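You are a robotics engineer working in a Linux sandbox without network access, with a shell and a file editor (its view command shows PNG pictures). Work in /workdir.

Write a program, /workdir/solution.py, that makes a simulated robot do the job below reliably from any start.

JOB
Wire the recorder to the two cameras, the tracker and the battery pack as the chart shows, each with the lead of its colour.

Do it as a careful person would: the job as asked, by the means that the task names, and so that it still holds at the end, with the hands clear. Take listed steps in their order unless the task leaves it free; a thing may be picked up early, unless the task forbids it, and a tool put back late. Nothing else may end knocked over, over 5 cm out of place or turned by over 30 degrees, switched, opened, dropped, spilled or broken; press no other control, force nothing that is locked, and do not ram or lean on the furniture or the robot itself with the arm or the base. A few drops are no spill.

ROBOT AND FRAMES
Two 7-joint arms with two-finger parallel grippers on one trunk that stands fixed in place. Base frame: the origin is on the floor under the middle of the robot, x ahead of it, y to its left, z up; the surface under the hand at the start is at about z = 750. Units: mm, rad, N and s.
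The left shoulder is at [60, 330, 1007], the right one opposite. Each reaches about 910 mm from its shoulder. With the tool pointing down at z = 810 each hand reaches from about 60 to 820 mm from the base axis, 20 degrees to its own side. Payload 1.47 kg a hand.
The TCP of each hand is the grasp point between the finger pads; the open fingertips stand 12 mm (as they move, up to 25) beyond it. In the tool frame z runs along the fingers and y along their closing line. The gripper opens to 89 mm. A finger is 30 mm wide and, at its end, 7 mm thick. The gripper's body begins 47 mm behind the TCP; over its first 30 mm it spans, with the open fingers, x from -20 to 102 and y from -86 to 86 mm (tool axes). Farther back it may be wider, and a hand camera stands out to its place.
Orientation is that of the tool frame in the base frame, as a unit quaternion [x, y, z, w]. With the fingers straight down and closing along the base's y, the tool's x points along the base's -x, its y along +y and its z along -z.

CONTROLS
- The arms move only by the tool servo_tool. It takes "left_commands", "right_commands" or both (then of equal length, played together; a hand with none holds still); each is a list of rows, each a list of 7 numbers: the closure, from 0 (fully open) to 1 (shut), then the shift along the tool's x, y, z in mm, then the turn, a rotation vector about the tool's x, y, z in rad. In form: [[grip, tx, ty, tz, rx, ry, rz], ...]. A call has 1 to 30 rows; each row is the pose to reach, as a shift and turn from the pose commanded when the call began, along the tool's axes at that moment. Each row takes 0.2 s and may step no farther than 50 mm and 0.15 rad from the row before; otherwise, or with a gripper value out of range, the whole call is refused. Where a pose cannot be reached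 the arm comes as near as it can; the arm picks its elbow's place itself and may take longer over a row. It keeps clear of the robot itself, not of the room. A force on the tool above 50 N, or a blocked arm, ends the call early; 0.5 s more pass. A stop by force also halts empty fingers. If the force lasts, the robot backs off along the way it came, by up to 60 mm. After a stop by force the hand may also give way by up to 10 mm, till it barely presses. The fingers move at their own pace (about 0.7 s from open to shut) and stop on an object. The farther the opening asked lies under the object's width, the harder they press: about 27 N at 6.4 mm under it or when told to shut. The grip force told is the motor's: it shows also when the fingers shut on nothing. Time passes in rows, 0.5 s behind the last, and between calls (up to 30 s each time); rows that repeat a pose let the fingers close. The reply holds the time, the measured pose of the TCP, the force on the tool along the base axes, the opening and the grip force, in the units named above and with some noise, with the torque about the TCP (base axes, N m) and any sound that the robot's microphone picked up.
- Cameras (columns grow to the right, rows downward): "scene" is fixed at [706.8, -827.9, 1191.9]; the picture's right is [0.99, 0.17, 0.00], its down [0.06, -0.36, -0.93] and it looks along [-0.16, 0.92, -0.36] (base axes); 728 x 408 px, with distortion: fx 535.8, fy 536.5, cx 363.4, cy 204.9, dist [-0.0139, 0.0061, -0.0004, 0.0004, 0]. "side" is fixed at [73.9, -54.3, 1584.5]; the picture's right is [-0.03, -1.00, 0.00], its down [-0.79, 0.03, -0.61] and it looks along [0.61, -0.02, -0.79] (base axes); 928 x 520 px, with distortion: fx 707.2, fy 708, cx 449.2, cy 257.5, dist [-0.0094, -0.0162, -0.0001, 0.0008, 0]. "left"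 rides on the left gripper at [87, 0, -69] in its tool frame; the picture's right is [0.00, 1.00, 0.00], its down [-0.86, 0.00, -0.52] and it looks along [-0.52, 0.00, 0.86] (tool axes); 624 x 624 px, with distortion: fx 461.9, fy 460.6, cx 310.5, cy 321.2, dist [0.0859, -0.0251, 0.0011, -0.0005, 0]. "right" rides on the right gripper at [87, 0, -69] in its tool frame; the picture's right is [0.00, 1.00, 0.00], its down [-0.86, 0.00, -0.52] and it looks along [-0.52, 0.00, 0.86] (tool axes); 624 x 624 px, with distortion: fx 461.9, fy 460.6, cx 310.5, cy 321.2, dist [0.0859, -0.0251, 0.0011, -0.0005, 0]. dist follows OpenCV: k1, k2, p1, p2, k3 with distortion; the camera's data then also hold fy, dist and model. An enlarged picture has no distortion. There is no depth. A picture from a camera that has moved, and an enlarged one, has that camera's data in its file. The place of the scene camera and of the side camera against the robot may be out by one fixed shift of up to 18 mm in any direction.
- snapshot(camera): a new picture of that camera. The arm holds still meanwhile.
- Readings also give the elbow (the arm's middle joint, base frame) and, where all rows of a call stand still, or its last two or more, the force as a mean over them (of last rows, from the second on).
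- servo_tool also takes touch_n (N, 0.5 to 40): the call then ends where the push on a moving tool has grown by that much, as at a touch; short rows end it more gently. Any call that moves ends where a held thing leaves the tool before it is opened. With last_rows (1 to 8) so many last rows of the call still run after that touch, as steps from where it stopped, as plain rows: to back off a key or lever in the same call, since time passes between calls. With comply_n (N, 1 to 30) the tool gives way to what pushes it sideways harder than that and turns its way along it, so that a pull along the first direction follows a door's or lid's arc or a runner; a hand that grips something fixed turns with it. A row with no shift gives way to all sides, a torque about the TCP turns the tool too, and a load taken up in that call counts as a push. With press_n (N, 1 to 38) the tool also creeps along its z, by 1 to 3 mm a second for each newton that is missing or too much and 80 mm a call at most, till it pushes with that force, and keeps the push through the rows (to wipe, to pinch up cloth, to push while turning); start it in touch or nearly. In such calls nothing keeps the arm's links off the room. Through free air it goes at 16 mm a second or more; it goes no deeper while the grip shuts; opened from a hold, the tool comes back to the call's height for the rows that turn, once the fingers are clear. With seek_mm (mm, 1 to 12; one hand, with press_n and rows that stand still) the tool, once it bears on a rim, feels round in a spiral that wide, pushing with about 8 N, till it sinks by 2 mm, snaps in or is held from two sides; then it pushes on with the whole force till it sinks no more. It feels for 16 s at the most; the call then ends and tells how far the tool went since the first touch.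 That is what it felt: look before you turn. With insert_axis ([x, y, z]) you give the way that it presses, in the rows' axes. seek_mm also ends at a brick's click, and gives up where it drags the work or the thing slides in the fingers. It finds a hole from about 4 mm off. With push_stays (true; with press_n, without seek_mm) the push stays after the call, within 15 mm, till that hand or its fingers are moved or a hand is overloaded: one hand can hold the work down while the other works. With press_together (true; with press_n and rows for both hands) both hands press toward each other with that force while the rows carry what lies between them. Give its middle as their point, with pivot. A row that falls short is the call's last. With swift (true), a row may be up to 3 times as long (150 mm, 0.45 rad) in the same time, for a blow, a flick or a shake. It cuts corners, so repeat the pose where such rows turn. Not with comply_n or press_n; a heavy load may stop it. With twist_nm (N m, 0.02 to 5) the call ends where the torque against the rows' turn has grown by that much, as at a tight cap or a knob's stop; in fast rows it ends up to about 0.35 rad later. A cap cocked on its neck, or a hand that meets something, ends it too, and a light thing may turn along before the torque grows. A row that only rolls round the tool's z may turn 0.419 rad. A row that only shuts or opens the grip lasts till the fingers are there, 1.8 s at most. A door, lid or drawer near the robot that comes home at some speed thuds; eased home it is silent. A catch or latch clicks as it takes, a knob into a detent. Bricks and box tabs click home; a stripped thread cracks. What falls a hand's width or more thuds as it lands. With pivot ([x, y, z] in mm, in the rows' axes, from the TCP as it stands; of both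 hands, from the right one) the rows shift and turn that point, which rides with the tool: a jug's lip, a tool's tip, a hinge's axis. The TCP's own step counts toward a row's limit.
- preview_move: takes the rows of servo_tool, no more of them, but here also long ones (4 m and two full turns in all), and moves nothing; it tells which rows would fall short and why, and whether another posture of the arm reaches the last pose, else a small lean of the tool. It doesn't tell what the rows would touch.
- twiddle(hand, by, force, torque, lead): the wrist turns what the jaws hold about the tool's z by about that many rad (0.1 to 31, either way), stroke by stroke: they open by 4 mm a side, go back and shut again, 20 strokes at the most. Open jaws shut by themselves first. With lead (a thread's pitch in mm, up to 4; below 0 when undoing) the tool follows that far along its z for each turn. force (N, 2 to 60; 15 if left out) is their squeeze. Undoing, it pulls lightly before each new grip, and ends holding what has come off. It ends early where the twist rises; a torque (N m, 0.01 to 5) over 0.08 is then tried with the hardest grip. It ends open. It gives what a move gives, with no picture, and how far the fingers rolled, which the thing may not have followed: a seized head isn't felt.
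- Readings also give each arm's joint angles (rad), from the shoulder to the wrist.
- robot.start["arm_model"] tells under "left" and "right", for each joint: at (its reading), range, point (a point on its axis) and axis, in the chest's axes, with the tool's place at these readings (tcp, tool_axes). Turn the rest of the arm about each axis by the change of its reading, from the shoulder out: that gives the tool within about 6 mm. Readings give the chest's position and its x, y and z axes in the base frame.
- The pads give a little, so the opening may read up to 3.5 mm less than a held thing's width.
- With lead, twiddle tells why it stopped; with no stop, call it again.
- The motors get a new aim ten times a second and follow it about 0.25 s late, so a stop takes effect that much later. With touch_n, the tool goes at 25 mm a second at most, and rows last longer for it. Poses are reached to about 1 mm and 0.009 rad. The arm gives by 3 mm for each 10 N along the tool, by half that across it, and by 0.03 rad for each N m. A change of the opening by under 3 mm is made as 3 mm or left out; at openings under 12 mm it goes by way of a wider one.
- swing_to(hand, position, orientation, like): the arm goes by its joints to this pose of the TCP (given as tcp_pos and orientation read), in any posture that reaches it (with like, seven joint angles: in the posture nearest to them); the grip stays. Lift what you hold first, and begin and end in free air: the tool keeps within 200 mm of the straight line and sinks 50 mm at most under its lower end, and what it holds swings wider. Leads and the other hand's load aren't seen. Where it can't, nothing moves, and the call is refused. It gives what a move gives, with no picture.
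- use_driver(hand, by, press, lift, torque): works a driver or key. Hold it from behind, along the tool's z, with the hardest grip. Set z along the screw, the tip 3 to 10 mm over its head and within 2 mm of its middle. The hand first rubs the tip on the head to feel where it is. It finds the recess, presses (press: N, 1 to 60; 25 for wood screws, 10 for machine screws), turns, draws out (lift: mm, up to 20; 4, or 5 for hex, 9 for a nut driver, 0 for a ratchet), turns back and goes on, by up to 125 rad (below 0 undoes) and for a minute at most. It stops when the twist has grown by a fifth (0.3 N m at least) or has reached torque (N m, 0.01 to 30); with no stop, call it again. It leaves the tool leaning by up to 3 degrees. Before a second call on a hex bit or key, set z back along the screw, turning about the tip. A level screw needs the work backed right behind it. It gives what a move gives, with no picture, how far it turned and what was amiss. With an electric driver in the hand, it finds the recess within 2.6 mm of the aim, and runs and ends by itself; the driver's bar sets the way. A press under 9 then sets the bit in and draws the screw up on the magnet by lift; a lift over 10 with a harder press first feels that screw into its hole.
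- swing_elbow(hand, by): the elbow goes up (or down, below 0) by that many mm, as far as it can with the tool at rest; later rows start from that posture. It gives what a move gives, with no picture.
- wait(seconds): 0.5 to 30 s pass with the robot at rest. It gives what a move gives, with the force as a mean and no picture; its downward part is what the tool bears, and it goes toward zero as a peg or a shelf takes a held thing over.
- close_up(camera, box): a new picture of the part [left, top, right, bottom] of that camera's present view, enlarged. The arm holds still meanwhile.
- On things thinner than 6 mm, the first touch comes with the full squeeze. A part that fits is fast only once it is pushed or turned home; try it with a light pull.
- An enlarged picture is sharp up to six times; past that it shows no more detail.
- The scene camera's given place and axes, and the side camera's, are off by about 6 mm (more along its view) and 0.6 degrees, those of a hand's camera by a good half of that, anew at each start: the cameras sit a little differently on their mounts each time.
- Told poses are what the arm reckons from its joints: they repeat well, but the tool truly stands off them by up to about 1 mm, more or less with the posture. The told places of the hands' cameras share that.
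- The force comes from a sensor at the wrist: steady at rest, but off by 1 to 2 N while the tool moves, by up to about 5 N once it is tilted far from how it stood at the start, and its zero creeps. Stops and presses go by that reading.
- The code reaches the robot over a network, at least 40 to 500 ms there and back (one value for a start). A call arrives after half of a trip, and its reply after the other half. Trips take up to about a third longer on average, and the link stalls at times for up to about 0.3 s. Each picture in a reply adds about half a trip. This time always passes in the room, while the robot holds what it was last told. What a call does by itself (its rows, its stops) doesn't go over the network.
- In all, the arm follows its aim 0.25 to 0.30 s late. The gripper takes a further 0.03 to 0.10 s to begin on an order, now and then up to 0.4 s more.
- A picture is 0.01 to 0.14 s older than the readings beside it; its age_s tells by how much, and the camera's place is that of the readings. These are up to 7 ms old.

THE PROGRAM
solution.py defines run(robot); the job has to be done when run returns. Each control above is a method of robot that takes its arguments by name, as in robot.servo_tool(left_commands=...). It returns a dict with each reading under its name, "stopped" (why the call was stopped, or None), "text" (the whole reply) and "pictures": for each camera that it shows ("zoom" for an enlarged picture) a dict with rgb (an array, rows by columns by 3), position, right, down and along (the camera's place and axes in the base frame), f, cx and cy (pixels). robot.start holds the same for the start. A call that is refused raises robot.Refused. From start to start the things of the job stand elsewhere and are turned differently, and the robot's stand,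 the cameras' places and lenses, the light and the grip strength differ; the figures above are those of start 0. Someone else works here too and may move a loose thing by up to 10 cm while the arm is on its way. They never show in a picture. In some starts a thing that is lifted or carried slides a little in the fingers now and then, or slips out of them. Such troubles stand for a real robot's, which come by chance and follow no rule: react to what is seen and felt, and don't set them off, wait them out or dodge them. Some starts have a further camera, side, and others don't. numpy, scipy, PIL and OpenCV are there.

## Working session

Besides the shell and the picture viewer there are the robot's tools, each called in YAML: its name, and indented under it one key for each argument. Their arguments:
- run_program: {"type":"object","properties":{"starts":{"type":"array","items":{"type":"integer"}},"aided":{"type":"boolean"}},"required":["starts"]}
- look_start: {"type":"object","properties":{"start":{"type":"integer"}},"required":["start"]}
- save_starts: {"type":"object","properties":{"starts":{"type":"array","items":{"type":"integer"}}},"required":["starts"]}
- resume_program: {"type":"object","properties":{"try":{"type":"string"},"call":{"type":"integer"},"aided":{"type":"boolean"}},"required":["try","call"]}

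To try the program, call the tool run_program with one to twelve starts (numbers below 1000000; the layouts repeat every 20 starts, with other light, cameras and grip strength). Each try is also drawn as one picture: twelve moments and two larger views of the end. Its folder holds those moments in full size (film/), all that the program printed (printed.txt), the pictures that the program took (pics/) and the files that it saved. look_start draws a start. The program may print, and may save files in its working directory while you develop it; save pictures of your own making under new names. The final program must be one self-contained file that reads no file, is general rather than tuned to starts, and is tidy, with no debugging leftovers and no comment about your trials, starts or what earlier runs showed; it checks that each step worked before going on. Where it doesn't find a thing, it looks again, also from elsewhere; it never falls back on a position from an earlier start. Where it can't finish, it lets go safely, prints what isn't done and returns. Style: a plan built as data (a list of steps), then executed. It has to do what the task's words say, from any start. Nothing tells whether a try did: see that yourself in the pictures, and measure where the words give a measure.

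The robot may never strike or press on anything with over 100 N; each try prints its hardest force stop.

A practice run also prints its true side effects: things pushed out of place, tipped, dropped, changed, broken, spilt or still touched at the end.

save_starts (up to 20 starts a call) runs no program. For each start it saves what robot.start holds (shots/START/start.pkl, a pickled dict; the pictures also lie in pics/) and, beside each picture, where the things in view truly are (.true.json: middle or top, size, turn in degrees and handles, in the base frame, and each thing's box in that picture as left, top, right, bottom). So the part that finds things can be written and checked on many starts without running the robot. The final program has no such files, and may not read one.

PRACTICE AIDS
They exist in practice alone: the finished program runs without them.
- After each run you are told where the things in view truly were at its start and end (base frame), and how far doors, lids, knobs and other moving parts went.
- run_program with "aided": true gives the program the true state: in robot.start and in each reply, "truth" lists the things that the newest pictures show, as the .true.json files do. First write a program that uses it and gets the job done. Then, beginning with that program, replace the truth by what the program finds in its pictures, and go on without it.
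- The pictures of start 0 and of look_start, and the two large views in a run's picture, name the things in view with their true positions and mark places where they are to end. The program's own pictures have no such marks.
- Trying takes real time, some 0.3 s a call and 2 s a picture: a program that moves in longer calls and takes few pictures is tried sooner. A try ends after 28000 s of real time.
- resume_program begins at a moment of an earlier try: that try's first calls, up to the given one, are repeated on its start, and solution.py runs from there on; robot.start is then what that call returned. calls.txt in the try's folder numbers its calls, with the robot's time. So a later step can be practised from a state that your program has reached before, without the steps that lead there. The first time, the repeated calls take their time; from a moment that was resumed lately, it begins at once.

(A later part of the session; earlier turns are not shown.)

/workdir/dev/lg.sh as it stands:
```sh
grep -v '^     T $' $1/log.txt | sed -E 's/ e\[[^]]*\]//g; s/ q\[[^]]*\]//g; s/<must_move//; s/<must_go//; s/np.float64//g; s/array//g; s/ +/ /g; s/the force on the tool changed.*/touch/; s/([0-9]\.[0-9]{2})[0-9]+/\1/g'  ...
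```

```bash
cd /workdir; for r in runs/011*; do dev/lg.sh $r | grep -E "^(CHART|SEEN|GRASP|INHAND|TOW|TRY|END)"; dev/lg.sh $r | awk '/^TRY/{printf "\n%s: ",$0} /^PUSH/{gsub(/[][]/," "); printf "%s/%s%s ",$2,$4,($6=="True"?"*":"")}'; echo; done
```

```text
CHART [190. 265. 0.] [ 0. -0. 63.] ['yellow', 'blue', 'yellow', 'red', 'blue', 'green', 'red', 'green']
SEEN red USB-A False [ 17. 110.18 5.5 ] 172.84 0.07
GRASP [172.85 -0. 0. ] 23 -4.49
INHAND left USB-A [ 19.66 0. -20.32] [ 0. -0. 0.] -> [ 14.82 -0.57 -17.35] [-0. -6.74 -0. ] 0.26
TOW [395.95 61.35 5. ] [273.79 105.81 5. ] 160
SEEN red USB-C False [264.52 109.35 5. ] -21.80 0.07
GRASP [158.19 -0. 0. ] 25 -5.09
INHAND right USB-C [-20.54 0. -21.21] [180. -0.25 0. ] -> [-22.61 -0.8 -19.34] [179.87 -0.29 -0. ] 0.22
INHAND left USB-A [ 19.66 0. -20.32] [ 0. -0. 0.] -> [ 13.69 -0.49 -16.22] [ 0.36 -7.68 0.02] 0.27
TRY 0 0 7.98 9 [204.98 1.02 35.67]
END 0.45 [-3.68 -0.7 2.9 ] [204.56 -0.46 35.54]
INHAND right USB-C [-20.54 0. -21.21] [180. -0.25 0. ] -> [-22.85 0.97 -20.8 ] [179.96 -0.47 -0. ] 0.21
TRY 0 0 7.50 6 [365. -1.5 36.13]
END 6.15 [ 0.07 -0.07 -0.1 ] [364.83 -6.16 35.45]
SEEN green barrel False [ 88.52 170.75 6.5 ] 178.88 0.07
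GRASP [178.89 -0. 0. ] 24 -7.19
INHAND left barrel [ 20.15 -0. -19.49] [0. 0.09 0. ] -> [ 21.71 -0.08 -21.79] [ 0.78 4.36 -0.03] 0.16
TOW [471.11 166.69 6.5 ] [326.22 127.86 6.5 ] 195
SEEN green barrel False [328.37 130.95 6.5 ] 13.23 0.06
GRASP [-166.76 -0. 0. ] 24 -7.19
INHAND right barrel [-19.78 -0. -20.34] [180. -0.05 0. ] -> [-21.19 -0.14 -20.83] [-179.79 -2.64 0. ] 0.18
INHAND left barrel [ 20.15 -0. -19.49] [0. 0.09 0. ] -> [ 16.45 -0.41 -17.63] [ 0.7 -5.14 0.03] 0.20
TRY 0 0 8.40 10 [283.98 1.59 35.42]
END 0.05 [-2.9 -0.77 0.5 ] [284.26 -0.06 35.06]
INHAND right barrel [-19.78 -0. -20.34] [180. -0.05 0. ] -> [-19.66 1.43 -21.42] [179.95 -3.11 -0. ] 0.15
TRY 0 0 8.92 10 [449.4 1.08 35.75]
END -1.43 [-0.36 -0.92 -0.3 ] [449.44 1.43 34.36]
SEEN yellow network False [-25.94 181.79 7. ] -177.20 0.09
GRASP [-177.2 -0. 0. ] 27 -8.1
INHAND left network [ 19.96 0. -19.48] [0. 0.11 0. ] -> [ 20.34 -0.63 -20.74] [ 0.18 1.86 -0. ] 0.20
TOW [356.91 199.78 7. ] [244.15 158.74 7. ] 200
SEEN yellow network False [233.62 157.99 7. ] 20.41 0.09
GRASP [-159.59 -0. 0. ] 27 -8.1
INHAND right network [-19.6 -0. -18.84] [180. -0.07 0. ] -> [-19.45 -0.35 -20.32] [-179.79 -2.26 0. ] 0.12
INHAND left network [ 19.96 0. -19.48] [0. 0.11 0. ] -> [ 20.77 -0.2 -20.22] [ 0.59 2.01 -0.01] 0.18
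TRY 0 0 11.03 13 [-0.52 1.97 35.6 ]
END -0.29 [-1.41 0.71 2.3 ] [-0.52 0.3 35.65]
INHAND right network [-19.6 -0. -18.84] [180. -0.07 0. ] -> [-18.73 1.04 -21.89] [-179.94 -3.45 0. ] 0.21
TRY 0 0 10.43 13 [164.73 2.56 35.48]
END -2.28 [ 1.5 5.3 -5.1] [164.1 2.29 33.37]
SEEN blue USB-C False [ 34.06 232.29 5. ] -179.26 0.09
GRASP [-179.26 -0. -4. ] 25 -3.5
INHAND left USB-C [ 20.43 0. -22.37] [ 0. -0.06 0. ] -> [ 26.04 0.28 -26.35] [-0.24 5.8 0.01] 0.23
TOW [413.78 236.26 5.5 ] [250.64 160.19 5.5 ] 205
SEEN blue USB-A False [249.07 159.32 5.5 ] 23.17 0.07
GRASP [-156.82 -0. 0. ] 28 -8.4
INHAND right USB-A [-20.18 0. -21.89] [180. 0.09 0. ] -> [-19.38 -0.6 -23.06] [-179.85 0.08 -0. ] 0.17
INHAND left USB-C [ 20.43 0. -22.37] [ 0. -0.06 0. ] -> [ 24.03 -0.23 -25.45] [ 0.35 2.26 -0.01] 0.21
TRY 0 0 7.79 6 [85.56 -1.79 35.69]
END 0.32 [-2.47 1.21 3.4 ] [84.94 -0.32 36.04]
INHAND right USB-A [-20.18 0. -21.89] [180. 0.09 0. ] -> [-18.55 0.91 -24.39] [-179.98 -1.37 0. ] 0.11
TRY 0 0 7.07 9 [245.08 1.93 34.82]
END -2.52 [-0.63 2.76 -2.1 ] [244.33 2.52 33.69]

TRY 0 0 7.98 9 [204.98 1.02 35.67]: 8.19/-3.81 7.6/-5.23 7.27/-7.35 6.99/-9.61 5.47/-10.6 5.36/-12.08 4.89/-14.06 4.36/-15.76 0.25/-13.92* 0.22/-15.83 0.24/-19.15 0.25/-21.41 0.27/-23.53 0.13/-25.8 
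TRY 0 0 7.50 6 [365. -1.5 36.13]: 6.09/-2.69 5.89/-6.99 5.89/-10.67 5.76/-14.27 5.7/-18.51 4.73/-23.03 4.27/-24.44 2.86/-25.22 
TRY 0 0 8.40 10 [283.98 1.59 35.42]: 8.36/-2.33 7.82/-3.74 7.06/-6.22 6.04/-6.99 5.74/-8.34 5.2/-10.18 4.73/-12.44 4.36/-14.42 0.02/-13.01* 0.02/-15.05 0.08/-16.96 0.07/-18.94 0.01/-22.2 -0.01/-24.25 0.12/-25.88 
TRY 0 0 8.92 10 [449.4 1.08 35.75]: 8.71/-4.24 7.87/-8.33 6.96/-10.73 6.33/-13.98 3.78/-13.69 -0.61/-11.44* -0.53/-16.24 -0.67/-19.84 -1.11/-23.02 -1.41/-26.06 
TRY 0 0 11.03 13 [-0.52 1.97 35.6 ]: 10.39/-2.62 9.09/-4.81 6.58/-4.87 5.89/-7.28 5.29/-9.97 4.44/-12.37 3.85/-15.13 -0.32/-12.8* -0.28/-15.55 -0.32/-19.65 -0.35/-22.97 -0.47/-27.5 
TRY 0 0 10.43 13 [164.73 2.56 35.48]: 9.16/-3.18 7.99/-5.87 5.31/-5.58 4.16/-10.53 3.52/-14.63 0.63/-9.96 -1.03/-12.44* -1.05/-17.81 -1.6/-22.9 -2.5/-25.58 
TRY 0 0 7.79 6 [85.56 -1.79 35.69]: 7.43/-2.83 6.08/-4.95 5.72/-7.57 5.36/-9.48 4.41/-10.89 3.91/-13.65 3.23/-15.42 -0.28/-14.99* -0.26/-17.47 -0.32/-20.16 -0.29/-22.77 -0.25/-25.95 
TRY 0 0 7.07 9 [245.08 1.93 34.82]: 6.5/-6.01 5.24/-10.17 4.85/-13.14 2.95/-14.34 2.4/-17.94 -1.58/-13.49* -1.66/-18.58 -1.79/-22.54 -2.53/-25.93 
CHART [190. 313. 0.] [ 0. -0. 63.] ['yellow', 'blue', 'yellow', 'red', 'blue', 'green', 'red', 'green']
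SEEN red USB-A False [ 83.71 122.65 5.5 ] 172.21 0.08
GRASP [172.22 -0. 0. ] 28 -8.4
INHAND left USB-A [ 20.44 0. -20.9 ] [ 0. -0.26 0. ] -> [ 15.72 -0.43 -17.79] [-1.14 -6.73 -0.07] 0.27
TOW [459.85 71.6 5. ] [334.28 105.24 5. ] 165
SEEN red USB-C False [331.05 106.15 5. ] -17.27 0.07
GRASP [162.72 -0. 0. ] 25 -5.10
INHAND right USB-C [-21.3 -0. -21.3] [180. 0.28 0. ] -> [-21.02 -0.88 -20.62] [179.64 -0.16 0. ] 0.22
INHAND left USB-A [ 20.44 0. -20.9 ] [ 0. -0.26 0. ] -> [ 12.71 0.14 -15.67] [ 0.99 -10.1 0.09] 0.24
TRY 0 0 8.63 9 [205.21 0.36 35.91]
END -0.32 [-1.41 -0.14 2.9 ] [205.3 0.33 35.82]
INHAND right USB-C [-21.3 -0. -21.3] [180. 0.28 0. ] -> [-21.2 0.26 -21.28] [179.8 -0.35 -0. ] 0.22
TRY 0 0 4.87 6 [365.61 1.12 35.75]
TRY 0 1.3 5.38 6 [365.16 0.61 35.43]
END -2.33 [ 0.64 -0.21 -3.1 ] [364.8 2.33 35.27]
SEEN green barrel False [ -3.15 176.49 6.5 ] 177.39 0.09
GRASP [177.39 -0. 0. ] 24 -7.19
INHAND left barrel [ 19.93 0. -18.87] [0. 0.37 0. ] -> [ 20.75 0.3 -20.99] [ 0.05 2.74 -0. ] 0.23
TOW [378.12 158.59 6.5 ] [252.55 124.95 6.5 ] 195
SEEN green barrel False [246.56 125.26 6.5 ] 14.46 0.06
GRASP [-165.54 -0. 0. ] 24 -7.19
INHAND right barrel [-19.57 0. -20.41] [180. -0. 0.] -> [-17.66 -0.45 -22.97] [179.82 -0.43 -0. ] 0.12
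INHAND left barrel [ 19.93 0. -18.87] [0. 0.37 0. ] -> [ 17.34 0.17 -17.81] [ 0.3 -3.22 0.01] 0.18
TRY 0 0 8.25 10 [284.92 1.74 35.99]
END -0.97 [-0.92 -0.78 1.8 ] [284.78 0.97 35.82]
INHAND right barrel [-19.57 0. -20.41] [180. -0. 0.] -> [-18.69 0.47 -22.37] [179.81 -0.4 -0. ] 0.14
TRY 0 0 9.06 10 [449.57 0.93 35.52]
END -0.77 [-2.55 -0.99 0.3 ] [449.5 0.78 35.26]
SEEN yellow network False [-20.24 262.79 7. ] 170.08 0.11
GRASP [170.09 -0. 0. ] 27 -8.1
INHAND left network [ 20.16 -0. -18.95] [0. 0.15 0. ] -> [ 24.87 -0.04 -22.01] [ 0.66 14.15 -0.08] 0.28
TOW [361.12 241.11 7. ] [216.11 173.49 7. ] 205
SEEN yellow network False [210.12 175.98 7. ] 25.24 0.08
GRASP [-154.75 -0. 0. ] 27 -8.1
INHAND right network [-20.34 -0. -18.91] [180. -0. 0.] -> [-18.39 -0.68 -22.52] [-179.7 -3.17 0.01] 0.14
INHAND left network [ 20.16 -0. -18.95] [0. 0.15 0. ] -> [ 21.2 0.34 -20.73] [ 0.29 2.25 -0.01] 0.19
TRY 0 0 9.97 13 [ 0.08 3.03 35.33]
END -0.46 [ 0.07 -0.78 2.4 ] [ 0.1 0.47 35.45]
INHAND right network [-20.34 -0. -18.91] [180. -0. 0.] -> [-18.58 -0.13 -23.15] [179.9 -3.03 -0. ] 0.14
TRY 0 0 10.35 13 [164.7 2.65 35.93]
END -1.29 [ 1.63 3.61 -2.5 ] [164.73 1.3 34.5 ]
SEEN blue USB-C False [117.04 264.45 5. ] 170.07 0.10
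GRASP [170.07 -0. 0. ] 25 -7.5
INHAND left USB-C [ 20.44 -0. -20.56] [0. 0.41 0. ] -> [ 29.08 0.62 -28.62] [ 0.34 10.01 -0.03] 0.26
TOW [489.49 194.87 5.5 ] [262.99 154.93 5.5 ] 190
SEEN blue USB-A False [260.05 152.53 5.5 ] 7.64 0.09
GRASP [-172.35 -0. 0. ] 28 -8.4
INHAND right USB-A [-19.93 -0. -20.34] [180. -0.11 0. ] -> [-14.25 -0.36 -25.55] [179.56 0.47 0. ] 0.20
INHAND left USB-C [ 20.44 -0. -20.56] [0. 0.41 0. ] -> [ 21.98 0.78 -23.1 ] [ 0.28 -2.26 0. ] 0.21
TRY 0 0 6.08 6 [85.56 -0.08 35.96]
END -0.31 [-1.77 0.07 3.4 ] [85.05 0.31 35.93]
INHAND right USB-A [-19.93 -0. -20.34] [180. -0.11 0. ] -> [-15.05 -0.05 -24.79] [179.8 0.14 0. ] 0.12
TRY 0 0 7.35 9 [245.4 1.64 36.06]
END -2.55 [ 0.78 1.63 -1.5 ] [244.74 2.56 34.52]

TRY 0 0 8.63 9 [205.21 0.36 35.91]: 8.53/-2.55 7.42/-3.75 6.84/-5.59 6.56/-7.42 5.33/-8.77 4.84/-10.82 4.36/-12.66 3.89/-14.71 -0.27/-13.93* -0.3/-15.91 -0.33/-17.89 -0.3/-20.72 -0.33/-22.48 -0.39/-24.46 -0.34/-26.73 
TRY 0 0 4.87 6 [365.61 1.12 35.75]: 4.48/-5.73 4.51/-10.53 4.31/-14.92 4.29/-19.09 4.14/-23.05 3.98/-26.37 
TRY 0 1.3 5.38 6 [365.16 0.61 35.43]: 4.48/-2.83 3.57/-5.51 3.49/-9.9 3.5/-14.49 3.42/-19.87 3.39/-23.89 -2.25/-19.09* -2.31/-23.33 -2.39/-27.08 
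TRY 0 0 8.25 10 [284.92 1.74 35.99]: 8.61/-2.4 7.28/-3.75 6.41/-5.02 6.02/-6.65 4.76/-7.92 4.3/-9.54 3.77/-10.89 3.35/-12.8 3.09/-14.49 -0.95/-13.15* -0.96/-16.12 -0.94/-18.31 -0.94/-20.36 -0.92/-23.26 -0.97/-25.24 
TRY 0 0 9.06 10 [449.57 0.93 35.52]: 8.79/-5.65 8.05/-8.41 6.11/-9.54 5.9/-13.5 3.69/-13.71 -0.5/-10.39* -0.5/-15.34 -0.54/-19.58 -0.5/-23.75 -0.9/-27.64 
TRY 0 0 9.97 13 [ 0.08 3.03 35.33]: 9.76/-3.32 8.8/-5.73 5.74/-5.52 5.35/-7.64 4.8/-10.89 4.06/-13.72 -0.52/-10.75* -0.48/-14.85 -0.43/-17.75 -0.47/-21.07 -0.49/-24.39 -0.56/-28.57 
TRY 0 0 10.35 13 [164.7 2.65 35.93]: 9.67/-4.31 6.89/-2.76 5.26/-6.65 4.41/-9.83 3.92/-12.59 -0.7/-8.91* -0.71/-13.29 -0.85/-20.43 -1.19/-23.69 -1.53/-26.8 
TRY 0 0 6.08 6 [85.56 -0.08 35.96]: 5.78/-2.83 5.36/-5.94 5.03/-7.99 3.93/-9.69 3.22/-11.95 2.72/-14.57 -0.33/-13.86* -0.31/-16.33 -0.32/-18.6 -0.3/-21. -0.36/-23.83 -0.32/-27.72 
TRY 0 0 7.35 9 [245.4 1.64 36.06]: 7.33/-3.61 5.24/-6.15 5.07/-11.45 3.27/-12.09 2.74/-14.99 -1.61/-12.09* -1.64/-16.61 -1.67/-20.64 -2.28/-24.96 -2.73/-27.57 
```

```bash
cd /workdir && ls && wc -l src/* && cat src/10_base.py src/20_rail.py
```

```text
__pycache__
dev
pics
runs
shots
solution.py
src
start0
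v
  147 src/10_base.py
  120 src/20_rail.py
  239 src/30_leads.py
   93 src/40_grasp.py
  127 src/50_arms.py
  261 src/60_job.py
  987 total
"""Wire the recorder to the cameras, the tracker and the battery pack as the chart shows.

The rail is found and the hand cameras are calibrated on its sockets, the chart is read, and then
each lead is lifted over the rail with both hands and its plugs are pushed home one after the other.

Rail coordinates: u runs along the rail from the tracker's socket, v from the devices' front faces
backwards, z up from the table. Lengths are in mm and angles in degrees.
"""
import itertools
from collections import namedtuple

import cv2
import numpy as np
from scipy import ndimage, sparse
from scipy.optimize import least_squares
from scipy.sparse.csgraph import dijkstra
from scipy.spatial.transform import Rotation

Kind = namedtuple("Kind", "name width height nose hole")
NET = Kind("network", 16, 14, 13, (12.8, 9.0))
USB_A = Kind("USB-A", 17, 11, 9, (13.0, 5.5))
USB_C = Kind("USB-C", 14, 10, 6, (9.3, 3.6))
BARREL = Kind("barrel", 13, 13, 10, (6.4, 6.4))
BODY, BOOT, CABLE_RADIUS = 28, 10, 2.0

Socket = namedtuple("Socket", "name u kind shade")
SOCKETS = [
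    Socket("tracker", 0, NET, 1.0),
    Socket("camera B", 85, USB_C, 0.45),
    Socket("recorder NET", 165, NET, 0.2),
    Socket("recorder CAM A", 205, USB_A, 0.2),
    Socket("recorder CAM B", 245, USB_A, 0.2),
    Socket("recorder POWER", 285, BARREL, 0.2),
    Socket("camera A", 365, USB_C, 0.45),
    Socket("battery", 450, BARREL, 0.15),
]
SOCKET_Z = 35
DEVICE_SPANS = [(-23, 23), (62, 108), (142, 308), (342, 388), (427, 473)]
DEVICE_DEPTH, DEVICE_TOP = 50, 62
TABLE_Z = 750
HANDS = ("left", "right")
UP = np.array([0.0, 0.0, 1.0])


class Trouble(Exception):
    """A step did not work out."""


# ---------------------------------------------------------------- geometry

def unit(vector):
    return vector / np.linalg.norm(vector)


def toward(heading):
    return np.array([np.cos(np.radians(heading)), np.sin(np.radians(heading)), 0.0])


def heading_of(vector):
    return np.degrees(np.arctan2(vector[1], vector[0]))


def nearest_turn(angle, reference):
    """The angle, give or take whole turns, that lies nearest to the reference."""
    return angle + 360 * np.round((reference - angle) / 360)


def axes_of(angles):
    """Axes (ahead, left, up) for a heading, a pitch (nose up) and a roll."""
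    heading, pitch, roll = angles
    return Rotation.from_euler("ZYX", [heading, -pitch, roll], degrees=True).as_matrix()


def angles_of(axes):
    return Rotation.from_matrix(axes).as_euler("ZYX", degrees=True) * [1, -1, 1]


class Frame:
    """A place with axes, given in the frame that holds it."""

    def __init__(self, origin, axes):
        self.origin, self.axes = np.array(origin, float), np.array(axes, float)

    def out(self, points):
        return np.asarray(points, float) @ self.axes.T + self.origin

    def into(self, points):
        return (np.asarray(points, float) - self.origin) @ self.axes

    def __mul__(self, inner):
        return Frame(self.out(inner.origin), self.axes @ inner.axes)

    def inverse(self):
        return Frame(-self.origin @ self.axes, self.axes.T)

    def nudged(self, change):
        """This frame after a shift (mm) and a turn (degrees) along and about its own axes."""
        return self * Frame(change[:3], Rotation.from_rotvec(change[3:], degrees=True).as_matrix())


def pose(position, heading=0.0, pitch=0.0, roll=0.0):
    return Frame(position, axes_of((heading, pitch, roll)))


def grid(first, second, z, step):
    """Points of a level plane; rows run along the second axis, columns along the first."""
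    a, b = np.meshgrid(np.arange(*first, step), np.arange(*second, step))
    return np.stack([a, b, np.full(a.shape, float(z))], -1)


class View:
    """A picture with its camera model."""

    def __init__(self, picture, hand, wide_open=True):
        self.hand, self.rgb, self.wide_open = hand, picture["rgb"], wide_open
        left, _, right = np.linalg.svd(np.array([picture[k] for k in ("right", "down", "along")]).T)
        self.told = Frame(picture["position"], left @ right)
        self.frame, self.colours = self.told, None
        self.focal = np.array([picture["f"], picture.get("fy", picture["f"])])
        self.centre = np.array([picture["cx"], picture["cy"]])
        self.dist = np.zeros(5) if picture.get("dist") is None else np.array(picture["dist"], float)

    def project(self, points, frame=None):
        local = (frame or self.frame).into(points)
        depth = np.maximum(local[..., 2], 1e-3)
        x, y = np.clip(local[..., 0] / depth, -1.2, 1.2), np.clip(local[..., 1] / depth, -1.2, 1.2)
        k1, k2, p1, p2, k3 = self.dist
        r2 = x * x + y * y
        gain = 1 + r2 * (k1 + r2 * (k2 + r2 * k3))
        bent = np.stack([x * gain + 2 * p1 * x * y + p2 * (r2 + 2 * x * x),
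                         y * gain + p1 * (r2 + 2 * y * y) + 2 * p2 * x * y], -1)
        return bent * self.focal + self.centre

    def sample(self, points, image=None):
        """The picture, or a map of it, at a grid of points, and which of them lie within it."""
        pixels = self.project(points).astype(np.float32)
        inside = ((pixels > 0) & (pixels < np.array(self.rgb.shape[1::-1]) - 1)).all(-1)
        colours = cv2.remap(self.rgb if image is None else image, pixels[..., 0], pixels[..., 1], cv2.INTER_LINEAR)
        return colours.astype(np.float32), inside

    def past_fingers(self, points):
        """Which points are not hidden by the hand's own fingers."""
        local = self.frame.into(points)
        x, y = abs(local[..., 0] / local[..., 2]), local[..., 1] / local[..., 2]
        return (y < 0.14) | ((x < 0.31) & self.wide_open)


# ---------------------------------------------------------------- finding the rail

def rail_patterns(points):
    """What the rail looks like from above: weights for 'not wood', 'dark' and 'dark on top'."""
    u, v = points[..., 0], points[..., 1]
    tops = [(u > a) & (u < b) & (v > 0) & (v < DEVICE_DEPTH) for a, b in DEVICE_SPANS]
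    devices = np.any(tops, axis=0)
    margin = (u > -50) & (u < 500) & (v > -25) & (v < DEVICE_DEPTH + 25) & ~devices
    dome = np.hypot(u, v - 32) < 13
    return [devices - 0.7 * margin,
            1.0 * (tops[2] | tops[4]) + 0.5 * (tops[1] | tops[3]) - 0.6 * margin,
            4.0 * dome - 2.5 * (tops[0] & ~dome)]


def rail_evidence(view, area, step):
    """Maps that answer to rail_patterns; zero where the view shows nothing."""
    layers, seen = [], True
    for z in (0, DEVICE_TOP):
        points = grid(*area, TABLE_Z + z, step)
        colours, inside = view.sample(points)
        seen = seen & inside & view.past_fingers(points)
        layers.append(colours)
    whole = view.rgb[::4, ::4].reshape(-1, 3).astype(np.float32) + 10
    warmth = (whole[:, 0] - whole[:, 2]) / whole.sum(1)
    wood = np.median(whole[warmth > np.percentile(warmth, 75)], axis=0)
    cold = [np.clip(1.4 - 1.6 * (c[..., 0] - c[..., 2]) / (c.sum(-1) + 30) * wood.sum() / (wood[0] - wood[2]), 0, 1)
            * np.clip(2 - c.sum(-1) / wood.sum(), 0.5, 1) for c in layers]
    dark = [np.clip(1.5 - 1.8 * c.sum(-1) / wood.sum(), 0, 1) for c in layers]
    return [(layer - 0.5) * seen for layer in (np.minimum(*cold), np.minimum(*dark), dark[1])]


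def guess_rail(views, step=3.0, reach=285):
    """The rail's frame, to about a centimetre, from pictures that look down on the table."""
    area = ((-150, 1200), (-850, 850))
    maps = np.sum([rail_evidence(view, area, step) for view in views], axis=0).astype(np.float32)
    window = grid((-reach, reach + 1), (-reach, reach + 1), 0, step)
    middle = np.array([225.0, DEVICE_DEPTH / 2, 0])

    def trial(yaw):
        patterns = rail_patterns(pose((0, 0, 0), yaw).into(window) + middle)
        score = sum(cv2.matchTemplate(layer, pattern.astype(np.float32), cv2.TM_CCORR)
                    for layer, pattern in zip(maps, patterns))
        _, best, _, (col, row) = cv2.minMaxLoc(score)
        return best, yaw, (area[0][0] + reach + col * step, area[1][0] + reach + row * step, TABLE_Z)

    rough = max(trial(yaw) for yaw in np.arange(-180, 180, 4.0))[1]
    _, yaw, centre = max(trial(yaw) for yaw in rough + np.arange(-3, 3.1, 0.5))
    return pose(pose(centre, yaw).out(-middle), yaw)


FACE_SCALE = 5


def socket_pattern(socket):
    """A socket seen square on: a dark hole with a thin bright rim in the device's face."""
    half = np.array(socket.kind.hole) / 2
    count = np.round((half + 3) * FACE_SCALE)
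    x, y = np.meshgrid(*[np.arange(-n, n + 1) / FACE_SCALE for n in count])
    if socket.kind is BARREL:
        out = np.hypot(x, y) - half[0]
    else:
        out = np.maximum(abs(x) - half[0], abs(y) - half[1])
    shade = np.clip(out * FACE_SCALE + 0.5, 0, 1) \
        - (1 - socket.shade) * np.clip((out - 0.75) * FACE_SCALE + 0.5, 0, 1)
    return cv2.GaussianBlur(shade.astype(np.float32), (0, 0), 0.3 * FACE_SCALE)


def socket_scores(view, socket, radius):
    """How well the socket fits at each shift within the radius, or None if it is out of sight."""
    line = view.frame.origin - [socket.u, 0, SOCKET_Z]
    if np.linalg.norm(line) > 330 or -line[1] < 0.35 * np.linalg.norm(line):
        return None
    pattern = socket_pattern(socket)
    rows, cols = [n // 2 + radius * FACE_SCALE for n in pattern.shape]
    du, dz = np.meshgrid(np.arange(-cols, cols + 1) / FACE_SCALE, np.arange(-rows, rows + 1) / FACE_SCALE)
    face, inside = view.sample(np.stack([socket.u + du, 0 * du, SOCKET_Z + dz], -1))
    if inside.mean() < 0.9:
        return None
    return cv2.matchTemplate(face.mean(-1), pattern, cv2.TM_CCOEFF_NORMED)


def sight_sockets(view, radius):
    """The sockets that a view shows, as (view, socket, pixel); they must agree on one shift."""
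    scores = {s: socket_scores(view, s, radius) for s in SOCKETS}
    scores = {s: score for s, score in scores.items() if score is not None}
    if not scores:
        return []
    slack = 3 * FACE_SCALE
    joint = sum(np.clip(ndimage.maximum_filter(score, slack), 0, 1) ** 3 for score in scores.values())
    near = ndimage.maximum_filter(joint == joint.max(), 2 * slack)
    near[[0, -1], :] = near[:, [0, -1]] = False
    found = []
    for socket, score in scores.items():
        row, col = np.unravel_index(np.where(near, score, -1).argmax(), score.shape)
        lines = score[row, col - 1:col + 2], score[row - 1:row + 2, col]
        if score[row, col] < 0.75 or any(b <= max(a, c) for a, b, c in lines):
            continue
        fine = [(a - c) / (2 * (a - 2 * b + c)) for a, b, c in lines]
        du, dz = (np.array([col, row]) + fine) / FACE_SCALE - radius
        found.append((view, socket, view.project([socket.u + du, 0, SOCKET_Z + dz])))
    return found


def adjust(rail, sightings):
    """The rail's frame and each hand camera's mounting error that best explain the sightings."""
    spread = np.array([20, 20, 1.0, 4] + [3, 3, 6, 0.4, 0.4, 0.4] * 2)

    def unpack(x):
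        return rail * pose((x[0], x[1], x[2] + TABLE_Z - rail.origin[2]), x[3]), dict(zip(HANDS, (x[4:10], x[10:])))

    def misfit(x):
        frame, mounts = unpack(x)
        errors = [view.project(frame.out([socket.u, 0, SOCKET_Z]), view.told.nudged(mounts[view.hand])) - pixel
                  for view, socket, pixel in sightings]
        return np.r_[np.ravel(errors) / 0.6, x / spread]

    fit = least_squares(misfit, np.zeros(16), loss="soft_l1", f_scale=2.0)
    return *unpack(fit.x), float(np.median(abs(fit.fun[:-16]))) * 0.6
```

```bash
cd /workdir && cat src/30_leads.py src/40_grasp.py
```

```text
# ---------------------------------------------------------------- the chart, the leads and their plugs

COLOURS = ("red", "green", "blue", "yellow")
CHART_LEAN = 27


def ramp(value, middle, width):
    return np.clip((value - middle) / width + 0.5, 0, 1)


def hues(rgb):
    """Redness and blueness against green, as log ratios, so that shade does not matter."""
    logs = np.log(cv2.GaussianBlur(rgb.astype(np.float32), (0, 0), 0.7) + 10)
    return logs[..., 0] - logs[..., 1], logs[..., 2] - logs[..., 1]


def colour_maps(view):
    """For each pixel, how far (0 to 1) it has each lead's colour. Wood, grey and glare share one tint."""
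    if view.colours is None:
        red, blue = hues(view.rgb)
        tint = -blue - 2 * red
        tint -= np.clip(np.median(tint), -0.15, 0.15)
        lit = ramp(cv2.GaussianBlur(view.rgb, (0, 0), 1.0).max(-1), 38, 16)
        view.colours = np.stack([
            ramp(-tint, 0.45, 0.4),
            ramp(tint, 0.48, 0.4) * ramp(-red, 0.14, 0.1) * ramp(-blue, -0.05, 0.1),
            ramp(blue - red, 0.42, 0.3) * ramp(blue, 0.12, 0.1),
            ramp(tint, 0.28, 0.25) * ramp(red, -0.08, 0.08) * ramp(-blue, 0.3, 0.2)], -1) * lit[..., None]
    return view.colours


def behind_devices(view, points):
    """Which points the devices hide from the camera."""
    camera, hidden = view.frame.origin, False
    for z in np.linspace(10, DEVICE_TOP + 2, 7):
        part = (z - points[..., 2]) / (camera[2] - points[..., 2])
        u, v = (points[..., k] + part * (camera[k] - points[..., k]) for k in (0, 1))
        hidden = hidden | ((part > 0) & (v > 1) & (v < DEVICE_DEPTH - 1)
                           & np.any([(u > a) & (u < b) for a, b in DEVICE_SPANS], axis=0))
    return hidden


def find_chart(view):
    """The chart's frame: its origin on the foot line, x along that line and z out of its face."""
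    paleness = np.minimum(hues(view.rgb)[1], 0)
    strip = grid((-130, 131), (-130, 130), 0, 1.0)[:, ::10]
    best = (0.1, None)
    for yaw in np.arange(-24, 24.1, 1.0):
        across = pose((190, 300, 0), yaw)
        values, inside = view.sample(across.out(strip), paleness)
        step = np.r_[np.linspace(0.2, 1, 9), 0, -np.linspace(1, 0.2, 9)]
        profile = ndimage.median_filter(values, (41, 1), mode="nearest").mean(1)
        rise = np.convolve(profile, step / step[:9].sum(), "same") \
            * ndimage.minimum_filter1d(inside.all(1), len(step), mode="constant")
        if rise.max() > best[0]:
            best = rise.max(), pose(across.out(strip[rise.argmax(), 13]), yaw, 0, 90 - CHART_LEAN)
    return best[1]


def read_chart(view, chart):
    """The colour of each socket's plug symbol, from left to right, or None if that is not plain."""
    maps, inside = view.sample(chart.out(grid((-350, 350), (60, 290), 0, 1.0)), colour_maps(view))
    symbols = []
    for k, colour in enumerate(COLOURS):
        thick = ndimage.binary_opening((maps[..., k] > 0.5) & inside, np.ones((10, 8)))
        labels, count = ndimage.label(thick)
        if count != 2:
            return None
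        symbols += [(col, colour) for _, col in ndimage.center_of_mass(thick, labels, [1, 2])]
    return [colour for _, colour in sorted(symbols)]


class TableMap:
    """The lead colours on the table top, at one pixel a millimetre, put together from some views."""

    def __init__(self, views, chart, area=((-120, 570), (-230, 340))):
        self.views, self.points = views, grid(*area, 5, 1.0)
        self.corner = self.points[0, 0, :2]
        self.maps = np.zeros(self.points.shape[:2] + (len(COLOURS),), np.float32)
        self.source = np.full(self.points.shape[:2], -1)
        nearest = np.full(self.source.shape, np.inf)
        for k, view in enumerate(views):
            maps, inside = view.sample(self.points, colour_maps(view))
            distance = np.linalg.norm(self.points - view.frame.origin, axis=-1)
            better = inside & view.past_fingers(self.points) & ~behind_devices(view, self.points) \
                & (chart.into(self.points)[..., 2] > 0) & (distance < nearest)
            self.maps[better], self.source[better], nearest[better] = maps[better], k, distance[better]

    def cell(self, points):
        cells = np.round(np.asarray(points)[..., :2] - self.corner).astype(int)
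        rows, cols = self.source.shape
        return np.clip(cells[..., 1], 0, rows - 1), np.clip(cells[..., 0], 0, cols - 1)

    def of(self, colour):
        return self.maps[..., COLOURS.index(colour)]

    def besides(self, colour):
        return np.delete(self.maps, COLOURS.index(colour), -1).max(-1)

    def plugs(self, colour, kinds):
        """The plugs of that colour that lie on the table, best first."""
        own = self.of(colour)
        thick = cv2.GaussianBlur(own, (0, 0), 5)
        window = grid((-36, 37), (-36, 37), 0, 1.0)
        found = []
        for _ in range(4):
            row, col = np.unravel_index(thick.argmax(), thick.shape)
            if thick[row, col] < 0.5:
                break
            cv2.circle(thick, (int(col), int(row)), 22, 0, -1)
            patch = cv2.getRectSubPix(own, (89, 89), (float(col), float(row)))
            trials = []
            for heading in range(0, 360, 8):
                x, y, _ = np.moveaxis(pose((0, 0, 0), heading).into(window), -1, 0)
                shape = (abs(x) < 14) & (abs(y) < 7) | (x < 0) & (x > -32) & (abs(y) < 3)
                around = (abs(x) < 32) & (abs(y) < 13) & ~shape
                score = cv2.matchTemplate(patch, (shape - 0.6 * around).astype(np.float32), cv2.TM_CCORR)
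                _, best, _, at = cv2.minMaxLoc(score)
                trials.append((best, heading, at))
            _, heading, at = max(trials)
            middle = self.points[row, col] + [at[0] - 8, at[1] - 8, 0]
            guess = pose(middle + BODY / 2 * toward(heading), heading)
            plug = lying_plug(self.views[self.source[row, col]], colour, kinds, guess)
            if plug.misfit < 0.3 and all(np.linalg.norm(plug.middle - other.middle) > 10 for other in found):
                found.append(plug)
        return sorted(found, key=lambda plug: plug.misfit)

    def trace(self, colour, first, second):
        """The cable's course between two points, and how many mm of it other leads cover."""
        own, others = cv2.GaussianBlur(self.of(colour), (0, 0), 1.2), self.besides(colour)
        gap = np.where(cv2.dilate(others, np.ones((3, 3))) > 0.4, 0.25, np.where(self.source < 0, 0.12, 0.02))
        cost = (1 / np.maximum(own ** 2, gap)).ravel()
        index = np.arange(cost.size).reshape(own.shape)
        pairs = [(index[:, :-1], index[:, 1:], 1), (index[:-1], index[1:], 1),
                 (index[:-1, :-1], index[1:, 1:], 1.414), (index[:-1, 1:], index[1:, :-1], 1.414)]
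        a, b = (np.concatenate([pair[k].ravel() for pair in pairs]) for k in (0, 1))
        lengths = np.concatenate([np.full(pair[0].size, pair[2]) for pair in pairs])
        graph = sparse.csr_matrix((lengths * (cost[a] + cost[b]), (a, b)), shape=(cost.size,) * 2)
        before = dijkstra(graph, False, index[self.cell(second)], return_predecessors=True)[1]
        chain = [index[self.cell(first)]]
        while before[chain[-1]] >= 0:
            chain.append(before[chain[-1]])
        covered = (self.of(colour).ravel()[chain] < 0.3) & (others.ravel()[chain] > 0.4)
        return ndimage.gaussian_filter1d(self.points.reshape(-1, 3)[chain], 4, axis=0, mode="nearest"), covered.sum()


class Plug:
    """A plug; its frame sits in the middle of the body's front face, with x along the nose."""

    def __init__(self, colour, kind, frame, misfit, on_side=False):
        self.colour, self.kind, self.frame, self.misfit, self.on_side = colour, kind, frame, misfit, on_side
        self.middle, self.tail = frame.out([[-BODY / 2, 0, 0], [-BODY - BOOT, 0, 0]])
        self.heading = heading_of(frame.axes[:, 0])
        self.across = kind.height if on_side else kind.width


def plug_parts(width, height, rounding=2.0):
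    """Point clouds whose hulls are the body, the boot and the first bit of cable."""
    ball = np.array([unit(np.array(p, float)) for p in itertools.product((-1, 0, 1), repeat=3) if any(p)])
    corners = np.array(list(itertools.product((-1, 1), repeat=3))) * (np.array([BODY, width, height]) / 2 - rounding)
    body = (corners[:, None] + rounding * ball).reshape(-1, 3) - [BODY / 2, 0, 0]
    turn = np.linspace(0, 2 * np.pi, 12, endpoint=False)

    def ring(x, radius):
        return np.stack([np.full(12, x), radius * np.cos(turn), radius * np.sin(turn)], -1)

    return [body, np.r_[ring(-BODY, 3.6), ring(-BODY - BOOT, 2.6)],
            np.r_[ring(-BODY - BOOT, CABLE_RADIUS), ring(-BODY - BOOT - 8, CABLE_RADIUS)]]


def outside(view, cloud, pixels):
    """How far, in pixels, each pixel lies outside the outline of a convex part."""
    projected = view.project(cloud)
    corners = projected[cv2.convexHull(projected.astype(np.float32), returnPoints=False).ravel()]
    edges = np.roll(corners, -1, 0) - corners
    normals = np.stack([edges[:, 1], -edges[:, 0]], -1) / (np.linalg.norm(edges, axis=1)[:, None] + 1e-9)
    return (pixels @ normals.T - (corners * normals).sum(1)).max(1)


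def fit_outline(view, colour, size, nose, guess, free, spread):
    """Nudge a plug's frame along the free axes until its outline fits the patch of its colour."""
    maps, parts = colour_maps(view), plug_parts(*size)
    own, others = maps[..., COLOURS.index(colour)], np.delete(maps, COLOURS.index(colour), -1).max(-1)
    tip = np.array(list(itertools.product((0, nose), (-0.42 * size[0], 0.42 * size[0]),
                                          (-0.33 * size[1], 0.33 * size[1]))))
    scale = view.focal[0] / np.linalg.norm(guess.origin - view.frame.origin)
    change = np.zeros(6)

    def placed(values):
        change[free] = values[:-1]
        return guess.nudged(change)

    def outline(frame, pixels):
        return np.min([outside(view, frame.out(part), pixels) for part in parts], axis=0)

    values, misfit = np.zeros(len(free) + 1), 1.0
    for blur in (1.5 * scale, max(0.8, 0.2 * scale)):
        frame = placed(values)
        shown = view.project(frame.out(np.r_[parts[0], parts[1]]))
        low = np.maximum(shown.min(0) - 4 * blur - scale, 0)
        high = np.minimum(shown.max(0) + 4 * blur + scale, np.array(own.shape[::-1]) - 1)
        if (high - low).min() < 4:
            return frame, 1.0
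        stride = max(1, int(blur * 0.8))
        pixels = grid((int(low[0]), high[0]), (int(low[1]), high[1]), 0, stride)[..., :2].reshape(-1, 2)
        pixels = pixels[abs(outline(frame, pixels)) < 3 * blur + scale]
        cells = tuple(pixels.astype(int).T[::-1])
        weight = 1 - cv2.GaussianBlur(others, (0, 0), blur)[cells]
        if frame.into(view.frame.origin)[0] > 0:
            weight = weight * ramp(outside(view, frame.out(tip), pixels), blur, 2 * blur)
        seen = cv2.GaussianBlur(own, (0, 0), blur * 0.7)[cells]
        if weight.sum() < 20:
            return frame, 1.0
        weight *= 40 / np.sqrt(len(pixels))

        def errors(values):
            inside = 0.5 - 0.5 * np.tanh((outline(placed(values), pixels) - values[-1]) / blur)
            return np.r_[weight * (inside - seen), values / np.r_[spread, 0.3]]

        fit = least_squares(lambda shifted: errors(shifted - 10), values + 10, diff_step=1e-3, xtol=1e-3, max_nfev=20)
        values = fit.x - 10
        misfit = np.sqrt((fit.fun[:-len(values)] ** 2).sum() / (weight ** 2).sum())
    return placed(values), misfit


def lying_plug(view, colour, kinds, guess):
    """The plug, flat or on its side, that best fits the picture near the guess."""
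    plugs = []
    for kind, on_side in itertools.product(set(kinds), (False, True)):
        size = (kind.height, kind.width) if on_side else (kind.width, kind.height)
        if on_side and kind is BARREL:
            continue
        camera = view.frame.origin
        origin = camera + (guess.origin - camera) * (size[1] / 2 - camera[2]) / (guess.origin[2] - camera[2])
        frame, misfit = fit_outline(view, colour, size, kind.nose, Frame(origin, guess.axes), [0, 1, 5], [10, 10, 30])
        plugs.append(Plug(colour, kind, frame, misfit, on_side))
    return min(plugs, key=lambda plug: plug.misfit * (1.3 if plug.on_side else 1))


# ---------------------------------------------------------------- choosing grasps

FINGER_END = 24.7
GRASP_BEHIND = 20
Grasp = namedtuple("Grasp", "place opening cost")


def finger_ends(opening):
    """Points on the ends of both fingers, in the hand's frame."""
    return np.array([(x, side * (opening / 2 + y), -FINGER_END)
                     for x in np.linspace(-15, 15, 9) for side in (-1, 1) for y in (0, 3.5, 7)])


def hand_shape(opening):
    """Points on the outside of the hand, in the hand's frame."""
    pad = opening / 2
    knuckle = 52 + 0.4 * opening
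    profile = [(0, pad + 7, 15), (12, pad + 7, 15), (13, pad + 13, 15), (30, pad + 13, 15), (48, pad + 14, 15),
               (55, pad + 21, 17), (62, pad + 27, 20), (64, (pad + 27 + knuckle) / 2, 20), (64, knuckle, 20),
               (72, knuckle, 20), (100, 55, 35), (160, 55, 45), (230, 65, 65)]
    points = [(x * depth, side * y, height - FINGER_END) for height, y, depth in profile
              for x in np.linspace(-1, 1, 7) for side in (-1, 1)]
    return np.array(points + [(x, y, 72 - FINGER_END) for x in (-102, -72, -40) for y in (-17, 17)])


def box_distance(points, low, high):
    beyond = np.maximum(np.array(low) - points, points - np.array(high))
    return np.linalg.norm(np.maximum(beyond, 0), axis=-1) + np.minimum(beyond.max(-1), 0)


def room_at(points, chart, seated):
    """How far the points keep from the rail, the chart and the plugs already in their sockets."""
    boxes = [((a, 0, 0), (b, DEVICE_DEPTH, DEVICE_TOP)) for a, b in DEVICE_SPANS]
    boxes += [((u - 11, 21, 0), (u + 11, 43, 65)) for u in (85, 365)]
    boxes += [((-38, 4, -5), (488, 45, 2))]
    boxes += [((s.u - 9, -BODY - 2 * BOOT, SOCKET_Z - 8), (s.u + 9, 0, SOCKET_Z + 8)) for s in seated]
    dome = np.linalg.norm(points - [0, 32, DEVICE_TOP], axis=-1) - 14.5
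    return min(dome.min(), chart.into(points)[:, 2].min() - 4,
               *(box_distance(points, *box).min() for box in boxes))


def hand_over(point, heading, pitch, roll, opening, aside=0.0):
    """The hand's place that has its fingers around a point and just above the table."""
    axes = axes_of((heading, pitch, roll))
    height = 1.2 - (finger_ends(opening) @ axes[2]).min()
    return Frame(point + axes[:, 2] * (height - point[2]) / axes[2, 2] + aside * axes[:, 1], axes)


class GraspChooser:
    """Tries leans and openings for a grasp, against the reach, the fixed things and the other leads."""

    def __init__(self, arms, table, chart, seated):
        self.arms, self.table, self.chart, self.seated = arms, table, chart, seated

    def best(self, hand, colour, point, heading, leans, gaps):
        clutter = self.table.besides(colour)
        grasps = []
        for (pitch, roll), (opening, aside) in itertools.product(leans, gaps):
            place = hand_over(point, heading, pitch, roll, opening, aside)
            if self.arms.spare_reach(hand, place) < 0:
                continue
            shape = place.out(hand_shape(opening))
            room = min(room_at(shape + lift * place.axes[:, 2], self.chart, self.seated) for lift in (0, 8, 16))
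            if room < 1.2:
                continue
            swept = place.out(np.concatenate([finger_ends(w) for w in (opening + 3, opening - 4, 4)]))
            touched = np.count_nonzero(clutter[self.table.cell(swept)] > 0.5)
            cost = abs(roll) + 0.6 * abs(pitch) + 2 * abs(aside) + 3 * max(0.0, 4 - room) - 0.3 * opening
            grasps.append(Grasp(place, opening, cost + (25 + touched) * (touched > 1)))
        return min(grasps, key=lambda grasp: grasp.cost, default=None)

    def for_plug(self, hand, plug, backwards):
        """A grasp on a plug's body; backwards, the camera stands over the nose instead of the cable."""
        leans = [(pitch, roll) for pitch in (0, -8, 8, -16, 16) for roll in (0, -4, 4, -8, 8, -12, 12)]
        gaps = [(plug.across + 11, 0), (plug.across + 6, 0), (plug.across + 7, -2), (plug.across + 7, 2)]
        return self.best(hand, plug.colour, plug.frame.out([-GRASP_BEHIND, 0, 0]),
                         plug.heading + 180 * backwards, leans, gaps)

    def for_cable(self, hand, colour, course):
        """A pinch on a cable, as near to the start of its course as there is room for."""
        grasps = []
        for k in range(8, min(len(course) - 8, 200), 2):
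            heading = heading_of(course[k - 8] - course[k + 8])
            if abs(nearest_turn(heading, self.arms.easy_heading(hand, course[k]))
                   - self.arms.easy_heading(hand, course[k])) > 120:
                heading += 180
            grasp = self.best(hand, colour, course[k], heading, [(0, 0), (0, -5), (0, 5)],
                              [(13, 0), (13, -3), (13, 3)])
            if grasp:
                grasps.append(grasp._replace(cost=grasp.cost + 0.2 * k))
        return min(grasps, key=lambda grasp: grasp.cost, default=None)
```

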